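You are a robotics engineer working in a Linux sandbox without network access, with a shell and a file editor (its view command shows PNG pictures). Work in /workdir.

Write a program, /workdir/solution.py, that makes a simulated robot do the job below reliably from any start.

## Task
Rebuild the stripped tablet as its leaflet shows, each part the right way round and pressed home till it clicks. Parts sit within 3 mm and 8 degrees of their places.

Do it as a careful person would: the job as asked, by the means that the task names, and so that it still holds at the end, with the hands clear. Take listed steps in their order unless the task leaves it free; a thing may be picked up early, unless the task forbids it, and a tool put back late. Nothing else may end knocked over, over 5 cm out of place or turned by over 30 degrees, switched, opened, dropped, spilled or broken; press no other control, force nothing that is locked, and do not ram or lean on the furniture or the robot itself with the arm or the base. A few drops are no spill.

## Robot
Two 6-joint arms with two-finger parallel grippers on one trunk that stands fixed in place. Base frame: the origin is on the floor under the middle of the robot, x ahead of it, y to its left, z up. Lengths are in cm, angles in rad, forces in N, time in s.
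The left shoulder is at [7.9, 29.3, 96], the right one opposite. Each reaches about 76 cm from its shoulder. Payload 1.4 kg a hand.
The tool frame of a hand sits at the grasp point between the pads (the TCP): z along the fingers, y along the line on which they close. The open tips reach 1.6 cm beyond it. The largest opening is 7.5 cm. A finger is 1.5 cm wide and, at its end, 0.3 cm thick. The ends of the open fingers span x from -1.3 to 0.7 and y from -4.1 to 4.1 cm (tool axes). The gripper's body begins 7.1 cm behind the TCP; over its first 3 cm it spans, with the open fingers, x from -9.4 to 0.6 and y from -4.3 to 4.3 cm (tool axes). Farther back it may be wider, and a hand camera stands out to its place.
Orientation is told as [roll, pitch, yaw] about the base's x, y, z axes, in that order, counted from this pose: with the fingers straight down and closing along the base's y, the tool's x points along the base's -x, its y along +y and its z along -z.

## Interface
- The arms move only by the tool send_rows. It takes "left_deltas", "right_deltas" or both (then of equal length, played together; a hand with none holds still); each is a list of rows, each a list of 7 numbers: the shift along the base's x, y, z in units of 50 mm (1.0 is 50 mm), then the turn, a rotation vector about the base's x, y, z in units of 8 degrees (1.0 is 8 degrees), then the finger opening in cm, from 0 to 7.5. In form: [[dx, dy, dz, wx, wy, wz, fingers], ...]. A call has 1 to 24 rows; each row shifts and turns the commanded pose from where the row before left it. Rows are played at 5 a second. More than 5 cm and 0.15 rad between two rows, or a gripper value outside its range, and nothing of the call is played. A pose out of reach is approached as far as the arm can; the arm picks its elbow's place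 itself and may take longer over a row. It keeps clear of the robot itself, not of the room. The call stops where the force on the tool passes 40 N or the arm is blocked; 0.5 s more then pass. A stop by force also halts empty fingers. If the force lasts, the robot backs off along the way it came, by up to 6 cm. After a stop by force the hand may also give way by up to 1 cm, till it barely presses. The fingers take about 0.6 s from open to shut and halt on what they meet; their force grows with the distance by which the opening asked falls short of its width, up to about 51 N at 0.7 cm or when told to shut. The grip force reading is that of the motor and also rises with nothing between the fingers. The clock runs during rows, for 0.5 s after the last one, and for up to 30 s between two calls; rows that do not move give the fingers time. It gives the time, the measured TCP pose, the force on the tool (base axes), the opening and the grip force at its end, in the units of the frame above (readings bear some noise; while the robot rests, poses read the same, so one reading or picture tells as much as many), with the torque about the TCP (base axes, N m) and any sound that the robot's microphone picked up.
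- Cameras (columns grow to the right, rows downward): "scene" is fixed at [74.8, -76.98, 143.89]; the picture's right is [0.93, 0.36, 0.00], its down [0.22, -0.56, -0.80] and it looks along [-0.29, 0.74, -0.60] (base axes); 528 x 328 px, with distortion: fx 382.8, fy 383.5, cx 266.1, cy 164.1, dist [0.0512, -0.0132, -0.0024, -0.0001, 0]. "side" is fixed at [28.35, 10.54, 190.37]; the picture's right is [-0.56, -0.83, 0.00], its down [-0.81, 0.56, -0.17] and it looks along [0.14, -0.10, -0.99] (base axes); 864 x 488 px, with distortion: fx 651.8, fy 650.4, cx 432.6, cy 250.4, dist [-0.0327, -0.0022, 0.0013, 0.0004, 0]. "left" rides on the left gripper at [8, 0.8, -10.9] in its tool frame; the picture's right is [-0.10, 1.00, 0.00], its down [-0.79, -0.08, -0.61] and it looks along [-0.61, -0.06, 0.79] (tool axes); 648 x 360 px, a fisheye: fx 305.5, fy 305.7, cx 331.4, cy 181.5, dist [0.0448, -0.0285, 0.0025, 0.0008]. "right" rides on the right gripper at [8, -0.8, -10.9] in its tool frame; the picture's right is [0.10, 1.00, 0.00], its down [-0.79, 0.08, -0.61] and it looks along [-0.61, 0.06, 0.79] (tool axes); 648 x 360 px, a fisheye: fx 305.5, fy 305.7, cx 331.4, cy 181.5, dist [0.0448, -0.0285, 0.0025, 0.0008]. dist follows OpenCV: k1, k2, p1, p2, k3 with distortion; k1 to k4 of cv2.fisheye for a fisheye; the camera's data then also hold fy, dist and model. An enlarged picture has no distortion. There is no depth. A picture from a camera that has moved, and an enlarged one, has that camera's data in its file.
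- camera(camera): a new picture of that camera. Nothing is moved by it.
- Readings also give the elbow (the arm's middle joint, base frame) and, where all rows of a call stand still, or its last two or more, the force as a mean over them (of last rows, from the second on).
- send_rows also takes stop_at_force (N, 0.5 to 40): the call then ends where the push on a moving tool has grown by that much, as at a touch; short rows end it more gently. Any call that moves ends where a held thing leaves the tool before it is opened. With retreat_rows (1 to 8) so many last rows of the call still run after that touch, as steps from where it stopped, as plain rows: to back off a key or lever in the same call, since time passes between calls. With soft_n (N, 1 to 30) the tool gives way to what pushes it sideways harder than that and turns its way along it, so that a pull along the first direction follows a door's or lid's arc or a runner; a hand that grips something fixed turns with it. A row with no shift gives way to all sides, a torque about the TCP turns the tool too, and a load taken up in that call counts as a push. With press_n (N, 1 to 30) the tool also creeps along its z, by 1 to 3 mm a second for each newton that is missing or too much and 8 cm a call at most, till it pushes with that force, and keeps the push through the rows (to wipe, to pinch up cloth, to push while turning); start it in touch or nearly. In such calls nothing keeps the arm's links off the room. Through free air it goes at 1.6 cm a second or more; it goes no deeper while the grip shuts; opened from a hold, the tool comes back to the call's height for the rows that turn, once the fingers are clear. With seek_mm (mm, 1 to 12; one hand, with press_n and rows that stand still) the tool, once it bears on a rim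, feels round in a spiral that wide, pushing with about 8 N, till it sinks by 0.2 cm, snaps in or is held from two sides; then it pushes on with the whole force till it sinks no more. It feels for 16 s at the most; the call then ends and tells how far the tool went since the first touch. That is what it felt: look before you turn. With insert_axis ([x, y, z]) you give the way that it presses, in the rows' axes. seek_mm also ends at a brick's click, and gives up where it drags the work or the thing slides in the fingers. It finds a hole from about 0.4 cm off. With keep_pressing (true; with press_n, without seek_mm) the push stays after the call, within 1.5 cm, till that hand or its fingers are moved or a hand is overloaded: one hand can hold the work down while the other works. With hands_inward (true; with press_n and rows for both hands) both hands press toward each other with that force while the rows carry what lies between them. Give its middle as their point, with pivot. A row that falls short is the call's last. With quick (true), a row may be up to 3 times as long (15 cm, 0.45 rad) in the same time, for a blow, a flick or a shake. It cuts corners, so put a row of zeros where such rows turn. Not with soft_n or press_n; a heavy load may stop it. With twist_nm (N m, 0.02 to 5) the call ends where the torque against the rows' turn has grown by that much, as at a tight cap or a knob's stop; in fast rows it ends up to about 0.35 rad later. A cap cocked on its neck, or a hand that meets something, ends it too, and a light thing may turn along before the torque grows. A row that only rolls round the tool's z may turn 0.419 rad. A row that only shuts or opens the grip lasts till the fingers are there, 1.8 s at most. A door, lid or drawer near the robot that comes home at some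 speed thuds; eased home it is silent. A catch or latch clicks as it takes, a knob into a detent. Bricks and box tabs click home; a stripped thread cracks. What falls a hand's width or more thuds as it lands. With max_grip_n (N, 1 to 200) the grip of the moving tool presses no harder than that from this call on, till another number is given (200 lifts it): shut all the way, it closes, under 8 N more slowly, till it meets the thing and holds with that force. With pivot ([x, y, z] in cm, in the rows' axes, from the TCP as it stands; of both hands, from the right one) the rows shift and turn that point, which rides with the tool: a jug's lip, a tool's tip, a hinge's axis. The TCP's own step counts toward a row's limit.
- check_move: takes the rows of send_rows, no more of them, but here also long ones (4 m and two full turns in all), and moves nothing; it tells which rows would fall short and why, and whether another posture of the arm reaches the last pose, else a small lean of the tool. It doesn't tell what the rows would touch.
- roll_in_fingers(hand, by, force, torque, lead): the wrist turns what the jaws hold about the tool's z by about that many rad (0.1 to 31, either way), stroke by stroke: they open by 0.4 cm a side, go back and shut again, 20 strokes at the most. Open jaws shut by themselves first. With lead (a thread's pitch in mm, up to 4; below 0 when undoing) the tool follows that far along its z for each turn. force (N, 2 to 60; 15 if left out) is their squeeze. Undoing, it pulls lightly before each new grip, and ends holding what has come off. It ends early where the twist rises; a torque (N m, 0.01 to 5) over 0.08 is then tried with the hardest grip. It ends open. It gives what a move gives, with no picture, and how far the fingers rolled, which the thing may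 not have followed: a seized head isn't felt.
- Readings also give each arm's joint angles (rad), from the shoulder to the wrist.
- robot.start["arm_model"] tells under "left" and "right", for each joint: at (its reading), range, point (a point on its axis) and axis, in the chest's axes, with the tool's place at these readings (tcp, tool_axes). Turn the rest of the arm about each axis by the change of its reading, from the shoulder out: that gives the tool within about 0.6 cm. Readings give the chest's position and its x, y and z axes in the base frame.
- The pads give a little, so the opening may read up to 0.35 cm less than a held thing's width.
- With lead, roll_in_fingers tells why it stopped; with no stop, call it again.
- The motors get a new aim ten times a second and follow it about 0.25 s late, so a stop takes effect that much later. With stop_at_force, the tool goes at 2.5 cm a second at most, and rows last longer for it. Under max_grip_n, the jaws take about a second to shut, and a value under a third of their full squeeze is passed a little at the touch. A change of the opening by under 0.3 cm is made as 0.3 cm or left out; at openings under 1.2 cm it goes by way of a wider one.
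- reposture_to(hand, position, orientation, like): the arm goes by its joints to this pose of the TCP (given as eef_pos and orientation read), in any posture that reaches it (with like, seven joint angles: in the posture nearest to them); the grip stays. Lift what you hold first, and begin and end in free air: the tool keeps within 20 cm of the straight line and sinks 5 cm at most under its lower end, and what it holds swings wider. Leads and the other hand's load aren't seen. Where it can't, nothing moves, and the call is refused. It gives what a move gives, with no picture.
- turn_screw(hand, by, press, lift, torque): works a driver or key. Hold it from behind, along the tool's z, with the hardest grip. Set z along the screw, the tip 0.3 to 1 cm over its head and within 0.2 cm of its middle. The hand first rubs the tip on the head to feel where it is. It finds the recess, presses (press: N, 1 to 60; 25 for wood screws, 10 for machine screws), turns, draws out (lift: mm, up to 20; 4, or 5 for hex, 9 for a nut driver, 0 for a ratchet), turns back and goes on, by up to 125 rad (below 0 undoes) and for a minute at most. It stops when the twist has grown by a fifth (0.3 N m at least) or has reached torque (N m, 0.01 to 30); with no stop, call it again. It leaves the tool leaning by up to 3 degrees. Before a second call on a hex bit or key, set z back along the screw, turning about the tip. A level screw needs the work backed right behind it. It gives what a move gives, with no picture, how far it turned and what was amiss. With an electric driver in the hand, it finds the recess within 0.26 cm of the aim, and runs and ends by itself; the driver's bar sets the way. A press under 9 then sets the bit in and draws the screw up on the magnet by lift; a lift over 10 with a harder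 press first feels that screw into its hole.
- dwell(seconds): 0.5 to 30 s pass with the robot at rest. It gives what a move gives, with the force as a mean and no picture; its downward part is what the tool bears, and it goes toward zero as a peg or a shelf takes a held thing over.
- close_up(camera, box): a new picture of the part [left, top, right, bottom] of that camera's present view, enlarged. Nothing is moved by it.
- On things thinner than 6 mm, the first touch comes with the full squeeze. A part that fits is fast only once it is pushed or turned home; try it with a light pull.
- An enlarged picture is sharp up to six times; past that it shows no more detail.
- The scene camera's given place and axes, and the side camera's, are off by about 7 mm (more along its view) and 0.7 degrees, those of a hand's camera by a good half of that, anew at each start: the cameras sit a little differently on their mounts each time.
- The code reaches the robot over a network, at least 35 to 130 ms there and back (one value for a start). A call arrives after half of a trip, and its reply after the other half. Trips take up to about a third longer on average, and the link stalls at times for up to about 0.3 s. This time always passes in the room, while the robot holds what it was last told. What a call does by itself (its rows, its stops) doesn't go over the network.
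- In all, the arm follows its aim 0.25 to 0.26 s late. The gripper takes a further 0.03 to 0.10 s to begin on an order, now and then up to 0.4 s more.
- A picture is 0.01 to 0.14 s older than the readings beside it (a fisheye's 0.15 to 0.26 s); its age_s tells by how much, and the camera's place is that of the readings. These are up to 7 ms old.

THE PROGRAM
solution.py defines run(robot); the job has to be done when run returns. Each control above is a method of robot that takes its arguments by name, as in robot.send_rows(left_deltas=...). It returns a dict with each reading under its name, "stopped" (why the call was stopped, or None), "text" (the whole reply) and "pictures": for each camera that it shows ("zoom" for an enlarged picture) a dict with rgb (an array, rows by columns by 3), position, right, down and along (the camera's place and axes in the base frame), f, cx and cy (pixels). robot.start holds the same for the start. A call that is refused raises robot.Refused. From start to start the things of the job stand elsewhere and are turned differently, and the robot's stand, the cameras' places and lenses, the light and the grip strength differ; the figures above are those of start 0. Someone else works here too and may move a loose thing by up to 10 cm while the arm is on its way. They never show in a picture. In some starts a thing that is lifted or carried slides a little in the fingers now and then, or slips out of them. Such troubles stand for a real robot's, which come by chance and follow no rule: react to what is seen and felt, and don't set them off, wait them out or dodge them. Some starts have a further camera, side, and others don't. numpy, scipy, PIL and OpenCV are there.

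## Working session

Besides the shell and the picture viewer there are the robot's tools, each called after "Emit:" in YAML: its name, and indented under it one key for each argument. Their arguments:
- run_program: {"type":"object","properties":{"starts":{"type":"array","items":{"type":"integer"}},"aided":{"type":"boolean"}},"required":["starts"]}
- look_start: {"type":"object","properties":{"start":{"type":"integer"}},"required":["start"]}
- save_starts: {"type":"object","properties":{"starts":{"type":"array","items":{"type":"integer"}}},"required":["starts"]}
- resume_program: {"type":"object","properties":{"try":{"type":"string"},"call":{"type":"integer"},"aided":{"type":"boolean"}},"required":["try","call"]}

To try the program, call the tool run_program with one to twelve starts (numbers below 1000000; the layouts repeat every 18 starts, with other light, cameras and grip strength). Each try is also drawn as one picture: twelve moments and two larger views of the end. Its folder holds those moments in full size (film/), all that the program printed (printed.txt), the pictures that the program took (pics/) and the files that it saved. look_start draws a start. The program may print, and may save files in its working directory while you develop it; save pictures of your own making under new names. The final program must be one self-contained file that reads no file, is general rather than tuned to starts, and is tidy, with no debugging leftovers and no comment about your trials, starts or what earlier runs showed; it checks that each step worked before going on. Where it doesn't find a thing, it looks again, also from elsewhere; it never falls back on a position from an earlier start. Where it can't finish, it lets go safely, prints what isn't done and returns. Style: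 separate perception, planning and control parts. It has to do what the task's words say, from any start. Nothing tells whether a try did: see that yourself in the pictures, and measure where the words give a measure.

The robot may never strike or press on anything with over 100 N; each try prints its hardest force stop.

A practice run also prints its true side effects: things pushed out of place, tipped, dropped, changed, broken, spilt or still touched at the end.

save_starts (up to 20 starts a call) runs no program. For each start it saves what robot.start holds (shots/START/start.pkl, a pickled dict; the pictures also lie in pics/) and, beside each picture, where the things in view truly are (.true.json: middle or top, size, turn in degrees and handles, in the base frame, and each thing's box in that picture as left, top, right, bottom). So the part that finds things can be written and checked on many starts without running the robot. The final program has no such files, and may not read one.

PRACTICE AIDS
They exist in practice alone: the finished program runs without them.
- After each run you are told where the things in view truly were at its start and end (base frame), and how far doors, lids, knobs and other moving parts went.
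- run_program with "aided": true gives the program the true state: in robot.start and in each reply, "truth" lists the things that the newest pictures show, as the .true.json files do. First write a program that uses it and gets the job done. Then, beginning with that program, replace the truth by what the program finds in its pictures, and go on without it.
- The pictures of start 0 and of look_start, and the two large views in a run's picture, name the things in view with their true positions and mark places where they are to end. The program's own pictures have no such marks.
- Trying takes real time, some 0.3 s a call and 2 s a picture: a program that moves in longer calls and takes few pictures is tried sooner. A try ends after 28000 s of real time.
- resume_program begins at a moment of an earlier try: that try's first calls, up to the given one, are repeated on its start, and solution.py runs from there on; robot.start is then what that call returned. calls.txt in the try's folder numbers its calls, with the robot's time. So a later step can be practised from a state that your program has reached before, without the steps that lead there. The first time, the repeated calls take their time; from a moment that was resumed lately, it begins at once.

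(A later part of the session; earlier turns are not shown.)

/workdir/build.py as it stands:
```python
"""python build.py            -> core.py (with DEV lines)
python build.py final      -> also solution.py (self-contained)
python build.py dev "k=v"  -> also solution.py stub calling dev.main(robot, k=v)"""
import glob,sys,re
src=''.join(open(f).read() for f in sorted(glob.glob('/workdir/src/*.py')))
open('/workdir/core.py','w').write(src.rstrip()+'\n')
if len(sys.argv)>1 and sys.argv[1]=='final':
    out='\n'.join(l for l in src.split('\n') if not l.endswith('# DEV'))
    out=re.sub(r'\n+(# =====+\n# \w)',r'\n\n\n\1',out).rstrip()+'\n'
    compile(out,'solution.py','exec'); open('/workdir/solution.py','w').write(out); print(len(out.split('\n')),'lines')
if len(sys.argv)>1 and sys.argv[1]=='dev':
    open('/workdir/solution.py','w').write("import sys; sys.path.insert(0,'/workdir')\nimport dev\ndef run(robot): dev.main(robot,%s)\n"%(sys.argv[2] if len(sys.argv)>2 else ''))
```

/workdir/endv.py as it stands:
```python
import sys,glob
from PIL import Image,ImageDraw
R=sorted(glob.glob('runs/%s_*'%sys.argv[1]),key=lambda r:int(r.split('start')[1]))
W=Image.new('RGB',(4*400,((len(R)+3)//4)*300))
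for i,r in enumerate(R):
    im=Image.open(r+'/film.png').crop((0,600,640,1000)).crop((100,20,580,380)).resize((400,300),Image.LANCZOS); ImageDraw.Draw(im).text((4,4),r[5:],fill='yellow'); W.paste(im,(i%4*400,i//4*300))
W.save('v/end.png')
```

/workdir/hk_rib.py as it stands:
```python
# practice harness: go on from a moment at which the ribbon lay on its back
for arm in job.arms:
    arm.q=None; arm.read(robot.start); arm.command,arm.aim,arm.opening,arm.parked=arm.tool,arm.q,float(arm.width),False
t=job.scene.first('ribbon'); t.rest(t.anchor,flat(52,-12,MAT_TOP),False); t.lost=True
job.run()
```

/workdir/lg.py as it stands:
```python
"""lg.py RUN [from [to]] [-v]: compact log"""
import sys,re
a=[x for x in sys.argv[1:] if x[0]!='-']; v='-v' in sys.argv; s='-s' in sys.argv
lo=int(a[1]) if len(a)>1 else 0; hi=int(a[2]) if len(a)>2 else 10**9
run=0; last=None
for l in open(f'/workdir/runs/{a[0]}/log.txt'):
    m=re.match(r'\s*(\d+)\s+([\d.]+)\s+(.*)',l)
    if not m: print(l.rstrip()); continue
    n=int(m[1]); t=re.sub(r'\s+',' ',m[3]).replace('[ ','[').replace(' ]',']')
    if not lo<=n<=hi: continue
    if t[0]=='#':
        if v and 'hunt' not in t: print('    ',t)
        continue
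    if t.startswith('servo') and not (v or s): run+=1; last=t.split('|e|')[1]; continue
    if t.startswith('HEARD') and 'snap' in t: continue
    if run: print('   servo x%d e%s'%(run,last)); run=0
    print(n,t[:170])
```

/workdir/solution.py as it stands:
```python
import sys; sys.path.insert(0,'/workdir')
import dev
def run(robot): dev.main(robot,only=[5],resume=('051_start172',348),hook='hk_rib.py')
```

View /workdir/v/end.png

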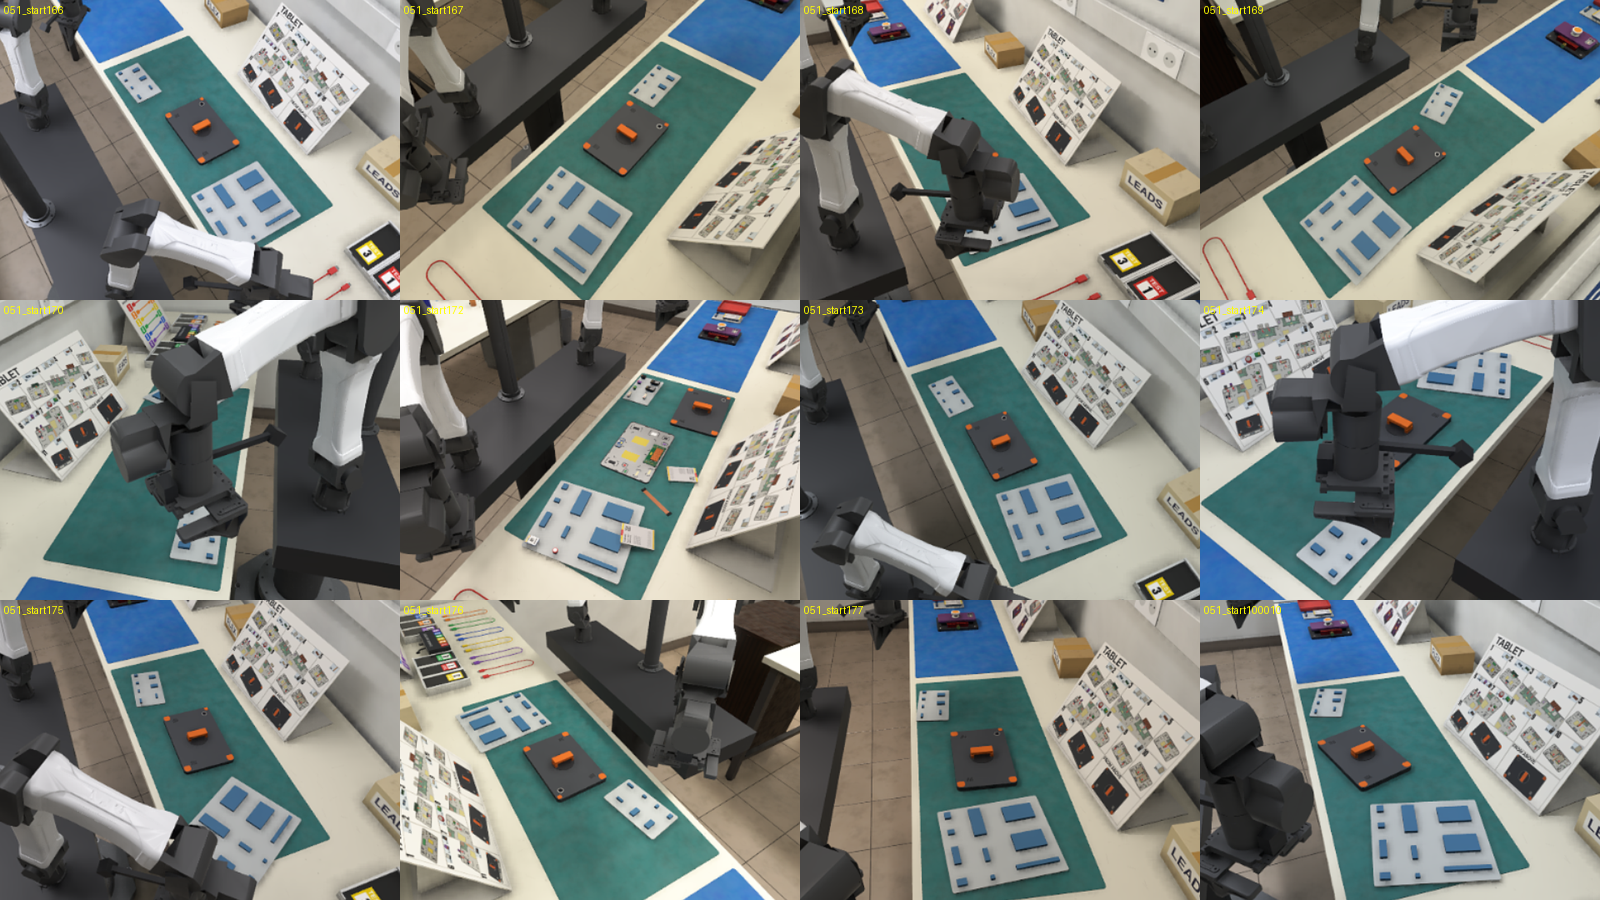

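```bash
cd /workdir; python lg.py 051_start100010 58 330 | cut -c1-200 | grep -v "servo\|oddity" | head -70; grep -h "shell at" runs/05[01]_*/log.txt | awk '{print}' | sed 's/.*shell at//' | tr -d '[]' | awk '{if ($6>0.1||$6<-0.1) print}' | head -30; grep "CREPT" runs/05[01]_*/log.txt
```

```text
58 found battery 0.89 [43.75 -16.437 74.259] yaw -90 tilt 0
58 CHECKPOINT 58 surveyed pics 36 real 848s cpu 139s
58 == clear battery [68.805 -0.386 74.628]
58 haul 23.6 against inf [-4.229 -1.539 0.]
58 slide battery right spot [-1.5 2.9 0.64] shift [-4.229 -1.539 0.] pitch 34
66 JUMP [-0.215 -1.175 0.365 0.012 -0.005 -0.006] doubt 0.11
68 JUMP [-0.216 -1.16 0.341 0.012 -0.005 -0.006] doubt 0.11
69 SETBACK out of reach
69 haul 24.1 against inf [-2.298 -1.928 0.]
69 slide battery left spot [-1.5 2.9 0.64] shift [-2.298 -1.928 0.] pitch 40
87 went [-2.426 -1.975 -0.334] hand turned [-0.002 0.011 -0.002] lag [0.031 0.013 0.063 0.086 0.002 -0.001]
92 dragged to [67.05 -2.304 74.639] yaw 62 tilt 5
92 haul 5.1 against inf [-11.276 4.104 0.]
92 slide battery right spot [-1.5 2.9 0.64] shift [-11.276 4.104 0.] pitch 40
109 went [-11.17 3.454 -0.927] hand turned [-0.011 0.004 -0.024] lag [0.028 0.014 0.043 0.134 -0.015 -0.017]
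110 went [-11.681 3.551 -0.91] hand turned [-0.019 0.017 -0.018] lag [0.027 0.008 0.031 0.128 -0.033 -0.026]
111 went [-11.912 3.685 -0.858] hand turned [-0.018 0.025 -0.007] lag [0.025 0.004 0.021 0.112 -0.042 -0.031]
117 JUMP [-1.825 1.129 1.493 -0.002 -0.072 0.072] doubt 0.38
119 JUMP [-1.823 1.139 1.49 -0.002 -0.073 0.072] doubt 0.38
120 SETBACK the battery is not where it was
126 found battery 0.79 [65.18 -1.829 74.743] yaw 56 tilt 2
126 haul 4.2 against inf [-13.5 0. 0.]
126 slide battery right spot [-1.5 2.9 0.64] shift [-13.5 0. 0.] pitch 28
139 went [-14.38 -0.246 -1.015] hand turned [-0.005 0.036 -0.004] lag [0.018 0.007 0.043 0.094 -0.021 0.03]
140 went [-14.384 -0.264 -0.976] hand turned [-0.006 0.033 -0.005] lag [0.015 -0.003 0.034 0.082 -0.012 0.017]
141 went [-14.332 -0.251 -0.935] hand turned [-0.007 0.031 -0.005] lag [0.013 -0.014 0.026 0.07 -0.005 0.005]
146 SETBACK the battery is not where it was
149 JUMP [-5.087 -0.89 1.096 0.066 -0.008 0.286] doubt 0.16
151 JUMP [-4.939 -0.842 1.155 0.067 -0.002 0.296] doubt 0.16
158 found battery 0.88 [59.18 1.147 74.729] yaw 68 tilt 2
158 route left cost 2.9 + 2.2 pitch 28 at [0. 3.359 0.24] w 5.6 open 6.6 7.5 [-19.921 12.124 -0.35 0. 0. 1.268] tilt 0.00
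180 closed w 5.52 tips at [0.006 3.194 0.184]
183 route left cost 0.0 + 0.2 pitch 28 at [0.006 3.194 0.184] w 5.7 open 6.7 None [-17.057 11.229 -0.35 0. 0. 1.268] tilt 0.00
195 landed [-0.025 0.023 0.488 0.004 0.005 -0.003] gap 0.46 drop 0.00
198 landed [-0.012 0.009 0.484 0.003 0.005 -0.003] gap 0.46 drop 0.00
201 landed [-0.001 0.002 0.481 0.002 0.006 -0.003] gap 0.45 drop 0.00
205 lies [0.014 -0.001 0.33 0.025 0.065 -0.005]
205 == clear battery [43.75 -16.437 74.259]
205 route right cost 0.0 + 0.2 pitch 10 at [-0. -0.4 0.24] w 5.6 open 6.6 7.5 [15.331 -12.52 -0.35 0. 0. 1.268] tilt 0.00
220 closed w 5.54 tips at [0.003 -0.313 0.203]
235 landed [-0.027 -0.104 0.26 0.002 0.005 -0.001] gap 0.24 drop 0.00
238 landed [-0.028 -0.105 0.259 0.002 0.005 -0.001] gap 0.24 drop 0.00
241 landed [-0.014 -0.15 0.266 0.001 0.005 -0.002] gap 0.25 drop 0.00
245 lies [-0.016 -0.126 0.231 0.003 0.005 -0.002]
245 shell at [-1.369 -5.626 0. 0. 0. 0.303]
245 CHECKPOINT 245 == fit main board pics 86 real 1328s cpu 248s
245 route right cost 1.2 + 4.1 pitch 10 at [-0.675 0. 0.045] w 4.0 open 5.0 6.0 [0. -1.2 0.02 0. 0. 0.] tilt 0.00
270 closed w 3.94 tips at [-0.613 0.001 -0.193]
293 landed [-0.089 0.351 0.03 0. 0.004 0.001] gap 0.01 drop 0.37
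298 SETBACK the main board is not where it was
300 STOPPED send_rows stopped in row 10 (right hand): the arm was blocked; the commanded pose is now the measured one
301 STOPPED send_rows stopped in row 3 (right hand): the arm was blocked; the commanded pose is now the measured one
303 STOPPED reposture_to stopped (right hand): the arm was blocked (hand on something outside); the commanded pose is now the measured one
308 found main board 0.87 [51.337 -0.495 74.574] yaw -72 tilt 2
308 route left cost 2.2 + 0.1 pitch 28 at [-1.959 0. -0.12] w 4.0 open 5.0 6.0 final tilt 0.00
324 closed w 3.90 tips at [-2.022 0.008 0.07]
 -2.269 -4.954  0.     0.     0.     0.181
 -1.369 -5.626  0.     0.     0.     0.303
 -1.369 -5.626  0.     0.     0.     0.303
 -0.552 -2.898  0.     0.     0.     0.233
 -0.619 -8.792  0.     0.     0.     0.122
 -0.619 -8.792  0.     0.     0.     0.122
runs/050_start182/log.txt:3167 3993.1    CREPT shell [ 3.522  4.381  0.745  0.012 -0.001  0.004]
```

```bash
cd /workdir; python build.py final; python tidy.py; cp solution.py final_054.py; cp -r src src_054
```

```text
2815 lines
once: []
once names: []
once attrs: []
imports: []
long: []
words: [(894, '"""The standard deviation that is left in the error."""')]
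blank: [] trail []
```

Emit:
run_program:
  starts: [200,201,202,203,204,205,206,207,208,209,210,211]

```text
start 200: the program ran to its end; ended at 2226 s after 1585 calls; force stops 0; side effects: none; picture: runs/054_start200/film.png
truly, at the start (base frame, cm): tablet main board middle [58.3, -27.3, 75.6], turned -102.0 degrees; tablet socket board middle [56.3, -36.9, 75.7], turned -102.0 degrees; large shield can middle [52.7, -22.6, 75.5], turned -102.0 degrees; small shield can middle [51.6, -27.7, 75.5], turned -102.0 degrees; copper heat sink middle [50.3, -34.3, 75.5], turned -102.0 degrees; tablet ribbon middle [65.5, -43.6, 75.6], turned -102.0 degrees; rear camera middle [48.1, 37.8, 75.8], turned -107.0 degrees; selfie camera middle [46.9, 33.8, 75.7], turned -107.0 degrees; modem middle [48.9, -41.0, 75.6], turned -102.0 degrees; headphone socket middle [45.7, 29.6, 75.7], turned -107.0 degrees; vibration motor middle [55.2, -42.7, 75.6], turned -102.0 degrees; antenna middle [44.2, 24.6, 75.7], turned -107.0 degrees; antenna middle [50.1, 24.5, 75.7], turned -107.0 degrees; tablet speaker middle [53.1, 34.4, 75.8], turned -107.0 degrees; tablet speaker middle [51.7, 29.6, 75.8], turned -107.0 degrees; tablet battery middle [44.4, -16.7, 74.5], turned -90.0 degrees
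truly, at the end (base frame, cm): tablet main board middle [62.5, -1.7, 74.7], turned -90.0 degrees; tablet socket board middle [50.5, -1.8, 74.8], turned -90.0 degrees; large shield can middle [63.1, -0.3, 75.0], turned -90.0 degrees; small shield can middle [63.1, -3.5, 75.0], turned -90.0 degrees; copper heat sink middle [63.1, -1.7, 75.3], turned -90.0 degrees; tablet ribbon middle [56.0, -1.7, 75.0], turned -90.0 degrees; rear camera middle [62.6, 7.5, 74.9], turned -89.0 degrees; selfie camera middle [63.3, 4.7, 74.8], turned -90.0 degrees; modem middle [58.4, 7.7, 74.8], turned -90.0 degrees; headphone socket middle [57.4, -12.3, 74.9], turned -90.0 degrees; vibration motor middle [56.2, -10.1, 74.8], turned -91.0 degrees; antenna middle [60.8, -11.3, 74.8], turned -89.0 degrees; antenna middle [63.8, -9.1, 74.8], turned -90.0 degrees; tablet speaker middle [52.2, -11.0, 74.9], turned -89.0 degrees; tablet speaker middle [52.0, 7.4, 74.9], turned -90.0 degrees; tablet battery middle [55.9, -5.7, 74.9], turned -90.0 degrees
Done: every part has clicked home.

start 201: the program ran to its end; ended at 1755 s after 1323 calls; force stops 0; side effects: none; picture: runs/054_start201/film.png
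truly, at the start (base frame, cm): tablet main board middle [41.5, -26.3, 75.6], turned -87.0 degrees; tablet socket board middle [42.1, -36.1, 75.7], turned -87.0 degrees; large shield can middle [34.8, -23.3, 75.5], turned -87.0 degrees; small shield can middle [35.1, -28.5, 75.5], turned -87.0 degrees; copper heat sink middle [35.5, -35.2, 75.5], turned -87.0 degrees; tablet ribbon middle [52.7, -40.2, 75.6], turned -87.0 degrees; rear camera middle [36.6, 33.0, 75.8], turned -91.0 degrees; selfie camera middle [36.5, 28.7, 75.7], turned -91.0 degrees; modem middle [36.0, -42.1, 75.6], turned -87.0 degrees; headphone socket middle [36.4, 24.4, 75.7], turned -91.0 degrees; vibration motor middle [42.5, -42.0, 75.6], turned -87.0 degrees; antenna middle [36.3, 19.2, 75.7], turned -91.0 degrees; antenna middle [42.1, 20.6, 75.7], turned -91.0 degrees; tablet speaker middle [42.3, 31.0, 75.8], turned -91.0 degrees; tablet speaker middle [42.2, 26.0, 75.8], turned -91.0 degrees; tablet battery middle [41.1, -1.8, 75.0], turned 21.0 degrees
truly, at the end (base frame, cm): tablet main board middle [53.6, -2.1, 74.7], turned -90.0 degrees; tablet socket board middle [41.6, -2.1, 74.8], turned -90.0 degrees; large shield can middle [54.2, -0.7, 75.0], turned -90.0 degrees; small shield can middle [54.2, -3.9, 75.0], turned -91.0 degrees; copper heat sink middle [54.2, -2.1, 75.3], turned -91.0 degrees; tablet ribbon middle [47.0, -2.1, 75.0], turned -90.0 degrees; rear camera middle [53.8, 7.1, 74.9], turned -90.0 degrees; selfie camera middle [54.4, 4.3, 74.8], turned -91.0 degrees; modem middle [49.6, 7.3, 74.8], turned -90.0 degrees; headphone socket middle [48.4, -12.7, 74.9], turned -89.0 degrees; vibration motor middle [47.2, -10.5, 74.8], turned -91.0 degrees; antenna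 middle [51.8, -11.7, 74.8], turned -90.0 degrees; antenna middle [54.8, -9.5, 74.8], turned -91.0 degrees; tablet speaker middle [43.2, -11.3, 74.9], turned -90.0 degrees; tablet speaker middle [43.2, 7.1, 74.9], turned -90.0 degrees; tablet battery middle [47.0, -6.1, 74.9], turned -90.0 degrees
Done: every part has clicked home.

start 202: the program ran to its end; ended at 2076 s after 1565 calls; force stops 0; side effects: none; picture: runs/054_start202/film.png
truly, at the start (base frame, cm): tablet main board middle [45.9, -16.8, 75.6], turned -90.0 degrees; tablet socket board middle [45.9, -26.6, 75.7], turned -90.0 degrees; large shield can middle [39.4, -13.4, 75.5], turned -90.0 degrees; small shield can middle [39.4, -18.6, 75.5], turned -90.0 degrees; copper heat sink middle [39.4, -25.3, 75.5], turned -90.0 degrees; tablet ribbon middle [56.3, -31.2, 75.6], turned -90.0 degrees; rear camera middle [40.2, 46.2, 75.8], turned -86.0 degrees; selfie camera middle [40.5, 41.9, 75.7], turned -86.0 degrees; modem middle [39.4, -32.2, 75.6], turned -90.0 degrees; headphone socket middle [40.9, 37.6, 75.7], turned -86.0 degrees; vibration motor middle [45.9, -32.5, 75.6], turned -90.0 degrees; antenna middle [41.2, 32.4, 75.7], turned -86.0 degrees; antenna middle [46.9, 34.4, 75.7], turned -86.0 degrees; tablet speaker middle [46.1, 44.8, 75.8], turned -86.0 degrees; tablet speaker middle [46.5, 39.8, 75.8], turned -86.0 degrees; tablet battery middle [70.9, 15.0, 74.5], turned -169.0 degrees
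truly, at the end (base frame, cm): tablet main board middle [58.1, 8.1, 74.7], turned -90.0 degrees; tablet socket board middle [46.1, 8.2, 74.8], turned -90.0 degrees; large shield can middle [58.7, 9.5, 75.0], turned -90.0 degrees; small shield can middle [58.7, 6.3, 75.0], turned -89.0 degrees; copper heat sink middle [58.7, 8.1, 75.3], turned -90.0 degrees; tablet ribbon middle [51.5, 8.3, 75.0], turned -92.0 degrees; rear camera middle [58.3, 17.3, 74.9], turned -90.0 degrees; selfie camera middle [58.9, 14.5, 74.8], turned -91.0 degrees; modem middle [54.1, 17.6, 74.8], turned -91.0 degrees; headphone socket middle [52.8, -2.4, 74.9], turned -91.0 degrees; vibration motor middle [51.6, -0.2, 74.8], turned -90.0 degrees; antenna middle [56.2, -1.5, 74.8], turned -90.0 degrees; antenna middle [59.2, 0.7, 74.8], turned -90.0 degrees; tablet speaker middle [47.6, -1.0, 74.9], turned -91.0 degrees; tablet speaker middle [47.7, 17.4, 74.9], turned -90.0 degrees; tablet battery middle [51.5, 12.2, 74.9], turned -90.0 degrees
Done: every part has clicked home.

start 203: the program ran to its end; ended at 1448 s after 1068 calls; force stops 0; side effects: none; picture: runs/054_start203/film.png
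truly, at the start (base frame, cm): tablet main board middle [42.6, -27.5, 75.6], turned -86.0 degrees; tablet socket board middle [43.3, -37.2, 75.7], turned -86.0 degrees; large shield can middle [35.9, -24.5, 75.5], turned -86.0 degrees; small shield can middle [36.2, -29.7, 75.5], turned -86.0 degrees; copper heat sink middle [36.7, -36.4, 75.5], turned -86.0 degrees; tablet ribbon middle [53.9, -41.2, 75.6], turned -86.0 degrees; rear camera middle [33.3, 28.8, 75.8], turned -88.0 degrees; selfie camera middle [33.5, 24.6, 75.7], turned -88.0 degrees; modem middle [37.2, -43.2, 75.6], turned -86.0 degrees; headphone socket middle [33.6, 20.2, 75.7], turned -88.0 degrees; vibration motor middle [43.7, -43.1, 75.6], turned -86.0 degrees; antenna middle [33.7, 15.0, 75.7], turned -88.0 degrees; antenna middle [39.4, 16.8, 75.7], turned -88.0 degrees; tablet speaker middle [39.1, 27.1, 75.8], turned -88.0 degrees; tablet speaker middle [39.3, 22.2, 75.8], turned -88.0 degrees; tablet battery middle [56.5, -19.8, 75.2], turned 28.0 degrees
truly, at the end (base frame, cm): tablet main board middle [49.4, -2.1, 74.7], turned -90.0 degrees; tablet socket board middle [37.4, -2.1, 74.8], turned -90.0 degrees; large shield can middle [50.0, -0.7, 75.0], turned -91.0 degrees; small shield can middle [50.0, -3.9, 75.0], turned -90.0 degrees; copper heat sink middle [50.0, -2.1, 75.3], turned -90.0 degrees; tablet ribbon middle [42.9, -2.1, 75.0], turned -90.0 degrees; rear camera middle [49.6, 7.1, 74.9], turned -90.0 degrees; selfie camera middle [50.2, 4.3, 74.8], turned -90.0 degrees; modem middle [45.4, 7.3, 74.8], turned -90.0 degrees; headphone socket middle [44.2, -12.7, 74.9], turned -91.0 degrees; vibration motor middle [43.0, -10.5, 74.8], turned -90.0 degrees; antenna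 middle [47.6, -11.7, 74.8], turned -91.0 degrees; antenna middle [50.6, -9.5, 74.8], turned -90.0 degrees; tablet speaker middle [39.0, -11.3, 74.9], turned -90.0 degrees; tablet speaker middle [39.0, 7.1, 74.9], turned -90.0 degrees; tablet battery middle [42.8, -6.1, 74.9], turned -90.0 degrees
Done: every part has clicked home.

start 204: the program ran to its end; ended at 1573 s after 1165 calls; force stops 0; side effects: none; picture: runs/054_start204/film.png
truly, at the start (base frame, cm): tablet main board middle [43.2, -22.1, 75.6], turned -94.0 degrees; tablet socket board middle [42.5, -31.8, 75.7], turned -94.0 degrees; large shield can middle [37.0, -18.2, 75.5], turned -94.0 degrees; small shield can middle [36.6, -23.4, 75.5], turned -94.0 degrees; copper heat sink middle [36.2, -30.0, 75.5], turned -94.0 degrees; tablet ribbon middle [52.5, -37.2, 75.6], turned -94.0 degrees; rear camera middle [33.5, 35.3, 75.8], turned -86.0 degrees; selfie camera middle [33.8, 31.1, 75.7], turned -86.0 degrees; modem middle [35.7, -36.9, 75.6], turned -94.0 degrees; headphone socket middle [34.1, 26.7, 75.7], turned -86.0 degrees; vibration motor middle [42.1, -37.7, 75.6], turned -94.0 degrees; antenna middle [34.5, 21.5, 75.7], turned -86.0 degrees; antenna middle [40.1, 23.5, 75.7], turned -86.0 degrees; tablet speaker middle [39.4, 33.9, 75.8], turned -86.0 degrees; tablet speaker middle [39.7, 28.9, 75.8], turned -86.0 degrees; tablet battery middle [45.5, 9.2, 75.1], turned -43.0 degrees
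truly, at the end (base frame, cm): tablet main board middle [53.3, 3.4, 74.7], turned -89.0 degrees; tablet socket board middle [41.3, 3.2, 74.8], turned -89.0 degrees; large shield can middle [53.9, 4.8, 75.0], turned -89.0 degrees; small shield can middle [54.0, 1.6, 75.0], turned -89.0 degrees; copper heat sink middle [53.9, 3.4, 75.3], turned -89.0 degrees; tablet ribbon middle [46.8, 3.3, 75.0], turned -89.0 degrees; rear camera middle [53.4, 12.6, 74.9], turned -90.0 degrees; selfie camera middle [54.1, 9.8, 74.8], turned -89.0 degrees; modem middle [49.2, 12.7, 74.8], turned -89.0 degrees; headphone socket middle [48.3, -7.3, 74.9], turned -90.0 degrees; vibration motor middle [47.0, -5.1, 74.8], turned -89.0 degrees; antenna middle [51.7, -6.3, 74.8], turned -88.0 degrees; antenna middle [54.6, -4.0, 74.8], turned -89.0 degrees; tablet speaker middle [43.0, -6.0, 74.9], turned -90.0 degrees; tablet speaker middle [42.8, 12.4, 74.9], turned -89.0 degrees; tablet battery middle [46.7, 7.3, 74.9], turned -89.0 degrees
Done: every part has clicked home.

start 205: the program ran to its end; ended at 1759 s after 1280 calls; force stops 0; side effects: none; picture: runs/054_start205/film.png
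truly, at the start (base frame, cm): tablet main board middle [47.2, -3.1, 75.6], turned -84.0 degrees; tablet socket board middle [48.3, -12.8, 75.7], turned -84.0 degrees; large shield can middle [40.3, -0.4, 75.5], turned -84.0 degrees; small shield can middle [40.9, -5.5, 75.5], turned -84.0 degrees; copper heat sink middle [41.7, -12.2, 75.5], turned -84.0 degrees; tablet ribbon middle [59.1, -16.3, 75.6], turned -84.0 degrees; rear camera middle [28.3, 50.2, 75.8], turned -69.0 degrees; selfie camera middle [29.9, 46.2, 75.7], turned -69.0 degrees; modem middle [42.4, -19.1, 75.6], turned -84.0 degrees; headphone socket middle [31.4, 42.2, 75.7], turned -69.0 degrees; vibration motor middle [48.9, -18.7, 75.6], turned -84.0 degrees; antenna middle [33.3, 37.3, 75.7], turned -69.0 degrees; antenna middle [38.1, 40.8, 75.7], turned -69.0 degrees; tablet speaker middle [34.3, 50.5, 75.8], turned -69.0 degrees; tablet speaker middle [36.2, 45.9, 75.8], turned -69.0 degrees; tablet battery middle [61.0, 10.9, 74.5], turned 147.0 degrees
truly, at the end (base frame, cm): tablet main board middle [49.5, 17.8, 74.7], turned -90.0 degrees; tablet socket board middle [37.5, 17.8, 74.8], turned -90.0 degrees; large shield can middle [50.1, 19.2, 75.0], turned -90.0 degrees; small shield can middle [50.1, 16.0, 75.0], turned -90.0 degrees; copper heat sink middle [50.1, 17.8, 75.3], turned -90.0 degrees; tablet ribbon middle [43.0, 17.8, 75.0], turned -90.0 degrees; rear camera middle [49.8, 27.0, 74.9], turned -88.0 degrees; selfie camera middle [50.4, 24.2, 74.8], turned -91.0 degrees; modem middle [45.6, 27.2, 74.8], turned -90.0 degrees; headphone socket middle [44.3, 7.2, 74.9], turned -91.0 degrees; vibration motor middle [43.1, 9.4, 74.8], turned -90.0 degrees; antenna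 middle [50.7, 10.4, 74.8], turned -91.0 degrees; antenna middle [47.7, 8.2, 74.8], turned -90.0 degrees; tablet speaker middle [39.1, 8.6, 74.9], turned -90.0 degrees; tablet speaker middle [39.2, 27.0, 74.9], turned -90.0 degrees; tablet battery middle [43.0, 21.8, 74.9], turned -90.0 degrees
Done: every part has clicked home.

start 206: the program ran to its end; ended at 1815 s after 1289 calls; force stops 0; side effects: none; picture: runs/054_start206/film.png
truly, at the start (base frame, cm): tablet main board middle [47.4, -23.1, 75.6], turned -117.0 degrees; tablet socket board middle [42.9, -31.8, 75.7], turned -117.0 degrees; large shield can middle [43.1, -17.1, 75.5], turned -117.0 degrees; small shield can middle [40.8, -21.7, 75.5], turned -117.0 degrees; copper heat sink middle [37.7, -27.7, 75.5], turned -117.0 degrees; tablet ribbon middle [50.0, -40.7, 75.6], turned -117.0 degrees; rear camera middle [28.7, 40.0, 75.8], turned -89.0 degrees; selfie camera middle [28.8, 35.7, 75.7], turned -89.0 degrees; modem middle [34.6, -33.8, 75.6], turned -117.0 degrees; headphone socket middle [28.9, 31.4, 75.7], turned -89.0 degrees; vibration motor middle [40.2, -37.0, 75.6], turned -117.0 degrees; antenna middle [29.0, 26.2, 75.7], turned -89.0 degrees; antenna middle [34.7, 27.9, 75.7], turned -89.0 degrees; tablet speaker middle [34.5, 38.3, 75.8], turned -89.0 degrees; tablet speaker middle [34.6, 33.3, 75.8], turned -89.0 degrees; tablet battery middle [32.1, -5.0, 74.8], turned -56.0 degrees
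truly, at the end (base frame, cm): tablet main board middle [49.2, 2.7, 74.7], turned -91.0 degrees; tablet socket board middle [37.2, 2.8, 74.8], turned -91.0 degrees; large shield can middle [49.9, 4.1, 75.0], turned -90.0 degrees; small shield can middle [49.8, 0.9, 75.0], turned -91.0 degrees; copper heat sink middle [49.8, 2.7, 75.3], turned -90.0 degrees; tablet ribbon middle [42.7, 2.8, 75.0], turned -91.0 degrees; rear camera middle [49.5, 11.9, 74.9], turned -90.0 degrees; selfie camera middle [50.1, 9.1, 74.8], turned -90.0 degrees; modem middle [45.3, 12.2, 74.8], turned -90.0 degrees; headphone socket middle [44.0, -7.8, 74.9], turned -89.0 degrees; vibration motor middle [42.8, -5.6, 74.8], turned -90.0 degrees; antenna middle [47.4, -6.8, 74.8], turned -91.0 degrees; antenna middle [50.4, -4.7, 74.8], turned -91.0 degrees; tablet speaker middle [38.8, -6.4, 74.9], turned -91.0 degrees; tablet speaker middle [38.9, 12.0, 74.9], turned -90.0 degrees; tablet battery middle [42.7, 6.8, 74.9], turned -90.0 degrees
Done: every part has clicked home.

start 207: the program ran to its end; ended at 1613 s after 1166 calls; force stops 0; side effects: none; picture: runs/054_start207/film.png
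truly, at the start (base frame, cm): tablet main board middle [38.3, -20.9, 75.6], turned -95.0 degrees; tablet socket board middle [37.5, -30.7, 75.7], turned -95.0 degrees; large shield can middle [32.1, -16.9, 75.5], turned -95.0 degrees; small shield can middle [31.7, -22.1, 75.5], turned -95.0 degrees; copper heat sink middle [31.1, -28.8, 75.5], turned -95.0 degrees; tablet ribbon middle [47.4, -36.2, 75.6], turned -95.0 degrees; rear camera middle [32.2, 45.0, 75.8], turned -125.0 degrees; selfie camera middle [29.8, 41.5, 75.7], turned -125.0 degrees; modem middle [30.5, -35.7, 75.6], turned -95.0 degrees; headphone socket middle [27.3, 37.9, 75.7], turned -125.0 degrees; vibration motor middle [37.0, -36.5, 75.6], turned -95.0 degrees; antenna middle [24.4, 33.7, 75.7], turned -125.0 degrees; antenna middle [30.0, 31.7, 75.7], turned -125.0 degrees; tablet speaker middle [35.9, 40.2, 75.8], turned -125.0 degrees; tablet speaker middle [33.0, 36.1, 75.8], turned -125.0 degrees; tablet battery middle [27.7, 1.4, 74.9], turned -106.0 degrees
truly, at the end (base frame, cm): tablet main board middle [43.9, 2.9, 74.7], turned -90.0 degrees; tablet socket board middle [31.9, 2.8, 74.8], turned -90.0 degrees; large shield can middle [44.5, 4.3, 75.0], turned -90.0 degrees; small shield can middle [44.6, 1.1, 75.0], turned -90.0 degrees; copper heat sink middle [44.5, 2.9, 75.3], turned -90.0 degrees; tablet ribbon middle [37.4, 2.8, 75.0], turned -90.0 degrees; rear camera middle [44.1, 12.1, 74.9], turned -90.0 degrees; selfie camera middle [44.7, 9.3, 74.8], turned -90.0 degrees; modem middle [39.9, 12.2, 74.8], turned -90.0 degrees; headphone socket middle [38.8, -7.8, 74.9], turned -89.0 degrees; vibration motor middle [37.6, -5.6, 74.8], turned -89.0 degrees;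 antenna middle [42.2, -6.7, 74.8], turned -89.0 degrees; antenna middle [45.2, -4.5, 74.8], turned -91.0 degrees; tablet speaker middle [33.6, -6.4, 74.9], turned -90.0 degrees; tablet speaker middle [33.5, 12.0, 74.9], turned -90.0 degrees; tablet battery middle [37.3, 6.8, 74.9], turned -90.0 degrees
Done: every part has clicked home.

start 208: the program ran to its end; ended at 1481 s after 1071 calls; force stops 0; side effects: none; picture: runs/054_start208/film.png
truly, at the start (base frame, cm): tablet main board middle [34.0, -19.3, 75.6], turned -82.0 degrees; tablet socket board middle [35.4, -29.0, 75.7], turned -82.0 degrees; large shield can middle [27.1, -16.8, 75.5], turned -82.0 degrees; small shield can middle [27.8, -22.0, 75.5], turned -82.0 degrees; copper heat sink middle [28.8, -28.6, 75.5], turned -82.0 degrees; tablet ribbon middle [46.3, -32.1, 75.6], turned -82.0 degrees; rear camera middle [23.2, 46.9, 75.8], turned -89.0 degrees; selfie camera middle [23.3, 42.7, 75.7], turned -89.0 degrees; modem middle [29.8, -35.4, 75.6], turned -82.0 degrees; headphone socket middle [23.3, 38.3, 75.7], turned -89.0 degrees; vibration motor middle [36.3, -34.8, 75.6], turned -82.0 degrees; antenna middle [23.4, 33.1, 75.7], turned -89.0 degrees; antenna middle [29.1, 34.8, 75.7], turned -89.0 degrees; tablet speaker middle [29.0, 45.2, 75.8], turned -89.0 degrees; tablet speaker middle [29.1, 40.2, 75.8], turned -89.0 degrees; tablet battery middle [54.2, 4.8, 74.5], turned -64.0 degrees
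truly, at the end (base frame, cm): tablet main board middle [44.4, 7.8, 74.7], turned -90.0 degrees; tablet socket board middle [32.4, 7.9, 74.8], turned -90.0 degrees; large shield can middle [45.0, 9.2, 75.0], turned -90.0 degrees; small shield can middle [45.0, 6.0, 75.0], turned -90.0 degrees; copper heat sink middle [45.0, 7.8, 75.3], turned -90.0 degrees; tablet ribbon middle [37.8, 7.9, 75.0], turned -90.0 degrees; rear camera middle [44.6, 17.0, 74.9], turned -90.0 degrees; selfie camera middle [45.2, 14.2, 74.8], turned -90.0 degrees; modem middle [40.4, 17.3, 74.8], turned -90.0 degrees; headphone socket middle [39.1, -2.7, 74.9], turned -91.0 degrees; vibration motor middle [37.9, -0.5, 74.8], turned -91.0 degrees; antenna middle [42.5, -1.8, 74.8], turned -91.0 degrees; antenna middle [45.5, 0.4, 74.8], turned -91.0 degrees; tablet speaker middle [33.9, -1.3, 74.9], turned -90.0 degrees; tablet speaker middle [34.0, 17.1, 74.9], turned -90.0 degrees; tablet battery middle [37.8, 11.9, 74.9], turned -90.0 degrees
Done: every part has clicked home.

start 209: the program ran to its end; ended at 2212 s after 1560 calls; force stops 0; side effects: none; picture: runs/054_start209/film.png
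truly, at the start (base frame, cm): tablet main board middle [56.6, -19.5, 75.6], turned -96.0 degrees; tablet socket board middle [55.5, -29.3, 75.7], turned -96.0 degrees; large shield can middle [50.5, -15.4, 75.5], turned -96.0 degrees; small shield can middle [50.0, -20.6, 75.5], turned -96.0 degrees; copper heat sink middle [49.2, -27.2, 75.5], turned -96.0 degrees; tablet ribbon middle [65.3, -35.0, 75.6], turned -96.0 degrees; rear camera middle [46.3, 37.4, 75.8], turned -84.0 degrees; selfie camera middle [46.8, 33.2, 75.7], turned -84.0 degrees; modem middle [48.5, -34.1, 75.6], turned -96.0 degrees; headphone socket middle [47.2, 28.9, 75.7], turned -84.0 degrees; vibration motor middle [54.9, -35.1, 75.6], turned -96.0 degrees; antenna middle [47.7, 23.7, 75.7], turned -84.0 degrees; antenna middle [53.3, 25.8, 75.7], turned -84.0 degrees; tablet speaker middle [52.3, 36.1, 75.8], turned -84.0 degrees; tablet speaker middle [52.8, 31.2, 75.8], turned -84.0 degrees; tablet battery middle [73.2, -12.5, 74.8], turned -14.0 degrees
truly, at the end (base frame, cm): tablet main board middle [61.7, 3.7, 74.7], turned -85.0 degrees; tablet socket board middle [49.7, 2.5, 74.8], turned -85.0 degrees; large shield can middle [62.1, 5.1, 75.0], turned -84.0 degrees; small shield can middle [62.4, 1.9, 75.0], turned -86.0 degrees; copper heat sink middle [62.3, 3.7, 75.3], turned -85.0 degrees; tablet ribbon middle [55.1, 3.0, 75.0], turned -84.0 degrees; rear camera middle [61.0, 12.8, 74.9], turned -84.0 degrees; selfie camera middle [61.9, 10.1, 74.8], turned -84.0 degrees; modem middle [56.8, 12.6, 74.8], turned -84.0 degrees; headphone socket middle [57.5, -7.4, 74.9], turned -85.0 degrees; vibration motor middle [56.1, -5.3, 74.8], turned -85.0 degrees; antenna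 middle [63.6, -3.6, 74.8], turned -85.0 degrees; antenna middle [60.8, -6.1, 74.8], turned -84.0 degrees; tablet speaker middle [52.2, -6.5, 74.9], turned -84.0 degrees; tablet speaker middle [50.4, 11.8, 74.9], turned -84.0 degrees; tablet battery middle [55.5, -1.0, 74.9], turned -84.0 degrees
Done: every part has clicked home.

start 210: the program ran to its end; ended at 2246 s after 1470 calls; force stops 0; side effects: none; picture: runs/054_start210/film.png
truly, at the start (base frame, cm): tablet main board middle [43.5, -16.3, 75.6], turned -65.0 degrees; tablet socket board middle [47.6, -25.2, 75.7], turned -65.0 degrees; large shield can middle [36.1, -16.0, 75.5], turned -65.0 degrees; small shield can middle [38.3, -20.7, 75.5], turned -65.0 degrees; copper heat sink middle [41.2, -26.7, 75.5], turned -65.0 degrees; tablet ribbon middle [59.0, -25.0, 75.6], turned -65.0 degrees; rear camera middle [34.8, 52.6, 75.8], turned -91.0 degrees; selfie camera middle [34.8, 48.4, 75.7], turned -91.0 degrees; modem middle [44.1, -33.0, 75.6], turned -65.0 degrees; headphone socket middle [34.7, 44.0, 75.7], turned -91.0 degrees; vibration motor middle [50.1, -30.5, 75.6], turned -65.0 degrees; antenna middle [34.6, 38.8, 75.7], turned -91.0 degrees; antenna middle [40.4, 40.2, 75.7], turned -91.0 degrees; tablet speaker middle [40.5, 50.6, 75.8], turned -91.0 degrees; tablet speaker middle [40.5, 45.6, 75.8], turned -91.0 degrees; tablet battery middle [38.3, 7.8, 74.9], turned 20.0 degrees
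truly, at the end (base frame, cm): tablet main board middle [54.6, 13.0, 74.7], turned -91.0 degrees; tablet socket board middle [42.6, 13.2, 74.8], turned -89.0 degrees; large shield can middle [55.2, 14.4, 75.0], turned -90.0 degrees; small shield can middle [55.2, 11.2, 75.0], turned -91.0 degrees; copper heat sink middle [55.2, 13.0, 75.3], turned -91.0 degrees; tablet ribbon middle [48.0, 13.1, 75.0], turned -90.0 degrees; rear camera middle [54.9, 22.2, 74.9], turned -89.0 degrees; selfie camera middle [55.5, 19.4, 74.8], turned -91.0 degrees; modem middle [50.7, 22.5, 74.8], turned -90.0 degrees; headphone socket middle [49.3, 2.5, 74.9], turned -91.0 degrees; vibration motor middle [48.1, 4.7, 74.8], turned -91.0 degrees; antenna middle [52.7, 3.5, 74.8], turned -89.0 degrees; antenna middle [55.7, 5.6, 74.8], turned -91.0 degrees; tablet speaker middle [44.1, 4.0, 74.9], turned -91.0 degrees; tablet speaker middle [44.3, 22.4, 74.9], turned -91.0 degrees; tablet battery middle [48.0, 17.1, 74.9], turned -91.0 degrees
Done: every part has clicked home.

start 211: the program ran to its end; ended at 2536 s after 1598 calls; force stops 0; side effects: none; picture: runs/054_start211/film.png
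truly, at the start (base frame, cm): tablet main board middle [46.3, -27.2, 75.6], turned -60.0 degrees; tablet socket board middle [51.2, -35.7, 75.7], turned -60.0 degrees; large shield can middle [38.9, -27.5, 75.5], turned -60.0 degrees; small shield can middle [41.5, -32.0, 75.5], turned -60.0 degrees; copper heat sink middle [44.9, -37.8, 75.5], turned -60.0 degrees; tablet ribbon middle [62.5, -34.5, 75.6], turned -60.0 degrees; rear camera middle [43.5, 39.4, 75.8], turned -99.0 degrees; selfie camera middle [42.9, 35.2, 75.7], turned -99.0 degrees; modem middle [48.4, -43.8, 75.6], turned -60.0 degrees; headphone socket middle [42.2, 31.0, 75.7], turned -99.0 degrees; vibration motor middle [54.2, -40.7, 75.6], turned -60.0 degrees; antenna middle [41.4, 25.8, 75.7], turned -99.0 degrees; antenna middle [47.3, 26.4, 75.7], turned -99.0 degrees; tablet speaker middle [48.9, 36.7, 75.8], turned -99.0 degrees; tablet speaker middle [48.1, 31.8, 75.8], turned -99.0 degrees; tablet battery middle [45.1, 2.6, 75.0], turned 54.0 degrees
truly, at the end (base frame, cm): tablet main board middle [56.4, 3.3, 74.7], turned -91.0 degrees; tablet socket board middle [44.4, 3.6, 74.8], turned -91.0 degrees; large shield can middle [57.0, 4.7, 75.0], turned -91.0 degrees; small shield can middle [56.9, 1.5, 75.0], turned -91.0 degrees; copper heat sink middle [57.0, 3.3, 75.3], turned -92.0 degrees; tablet ribbon middle [49.8, 3.4, 75.0], turned -92.0 degrees; rear camera middle [56.8, 12.5, 74.9], turned -91.0 degrees; selfie camera middle [57.3, 9.7, 74.8], turned -90.0 degrees; modem middle [52.6, 12.8, 74.8], turned -91.0 degrees; headphone socket middle [51.0, -7.2, 74.9], turned -92.0 degrees; vibration motor middle [49.8, -5.0, 74.8], turned -91.0 degrees; antenna middle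 [54.4, -6.3, 74.8], turned -91.0 degrees; antenna middle [57.4, -4.1, 74.8], turned -92.0 degrees; tablet speaker middle [45.8, -5.7, 74.9], turned -91.0 degrees; tablet speaker middle [46.2, 12.7, 74.9], turned -91.0 degrees; tablet battery middle [49.7, -0.6, 74.9], turned -91.0 degrees
Done: every part has clicked home.
```

```bash
cd /workdir; cmp solution.py final_054.py && echo same; ls runs/054_start200 runs/054_start200/film; ls runs/054_start200/pics | wc -l; ls runs/054_start200/pics | tail -6; awk '{print $4}' runs/054_start200/calls.txt | sort | uniq -c; head -3 runs/054_start200/calls.txt; cat runs/054_start*/printed.txt; df -h /workdir | tail -1; python endv.py 054
```

```text
same
runs/054_start200:
calls.txt
film
film.png
pics
printed.txt
solution.py

runs/054_start200/film:
00_0s.png
01_72s.png
02_143s.png
03_228s.png
04_356s.png
05_561s.png
06_773s.png
07_1010s.png
08_1244s.png
09_1529s.png
10_1883s.png
11_2226s.png
966
994_zoom.json
994_zoom.png
996_zoom.json
996_zoom.png
998_zoom.json
998_zoom.png
      6 camera
    473 close_up
      4 dwell
    116 reposture_to
    986 send_rows
1 0.8 s reposture_to
2 2.8 s send_rows
3 3.6 s reposture_to
Done: every part has clicked home.
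Done: every part has clicked home.
Done: every part has clicked home.
Done: every part has clicked home.
Done: every part has clicked home.
Done: every part has clicked home.
Done: every part has clicked home.
Done: every part has clicked home.
Done: every part has clicked home.
Done: every part has clicked home.
Done: every part has clicked home.
Done: every part has clicked home.
/dev/vda        252G   18G   64G  22% /
```

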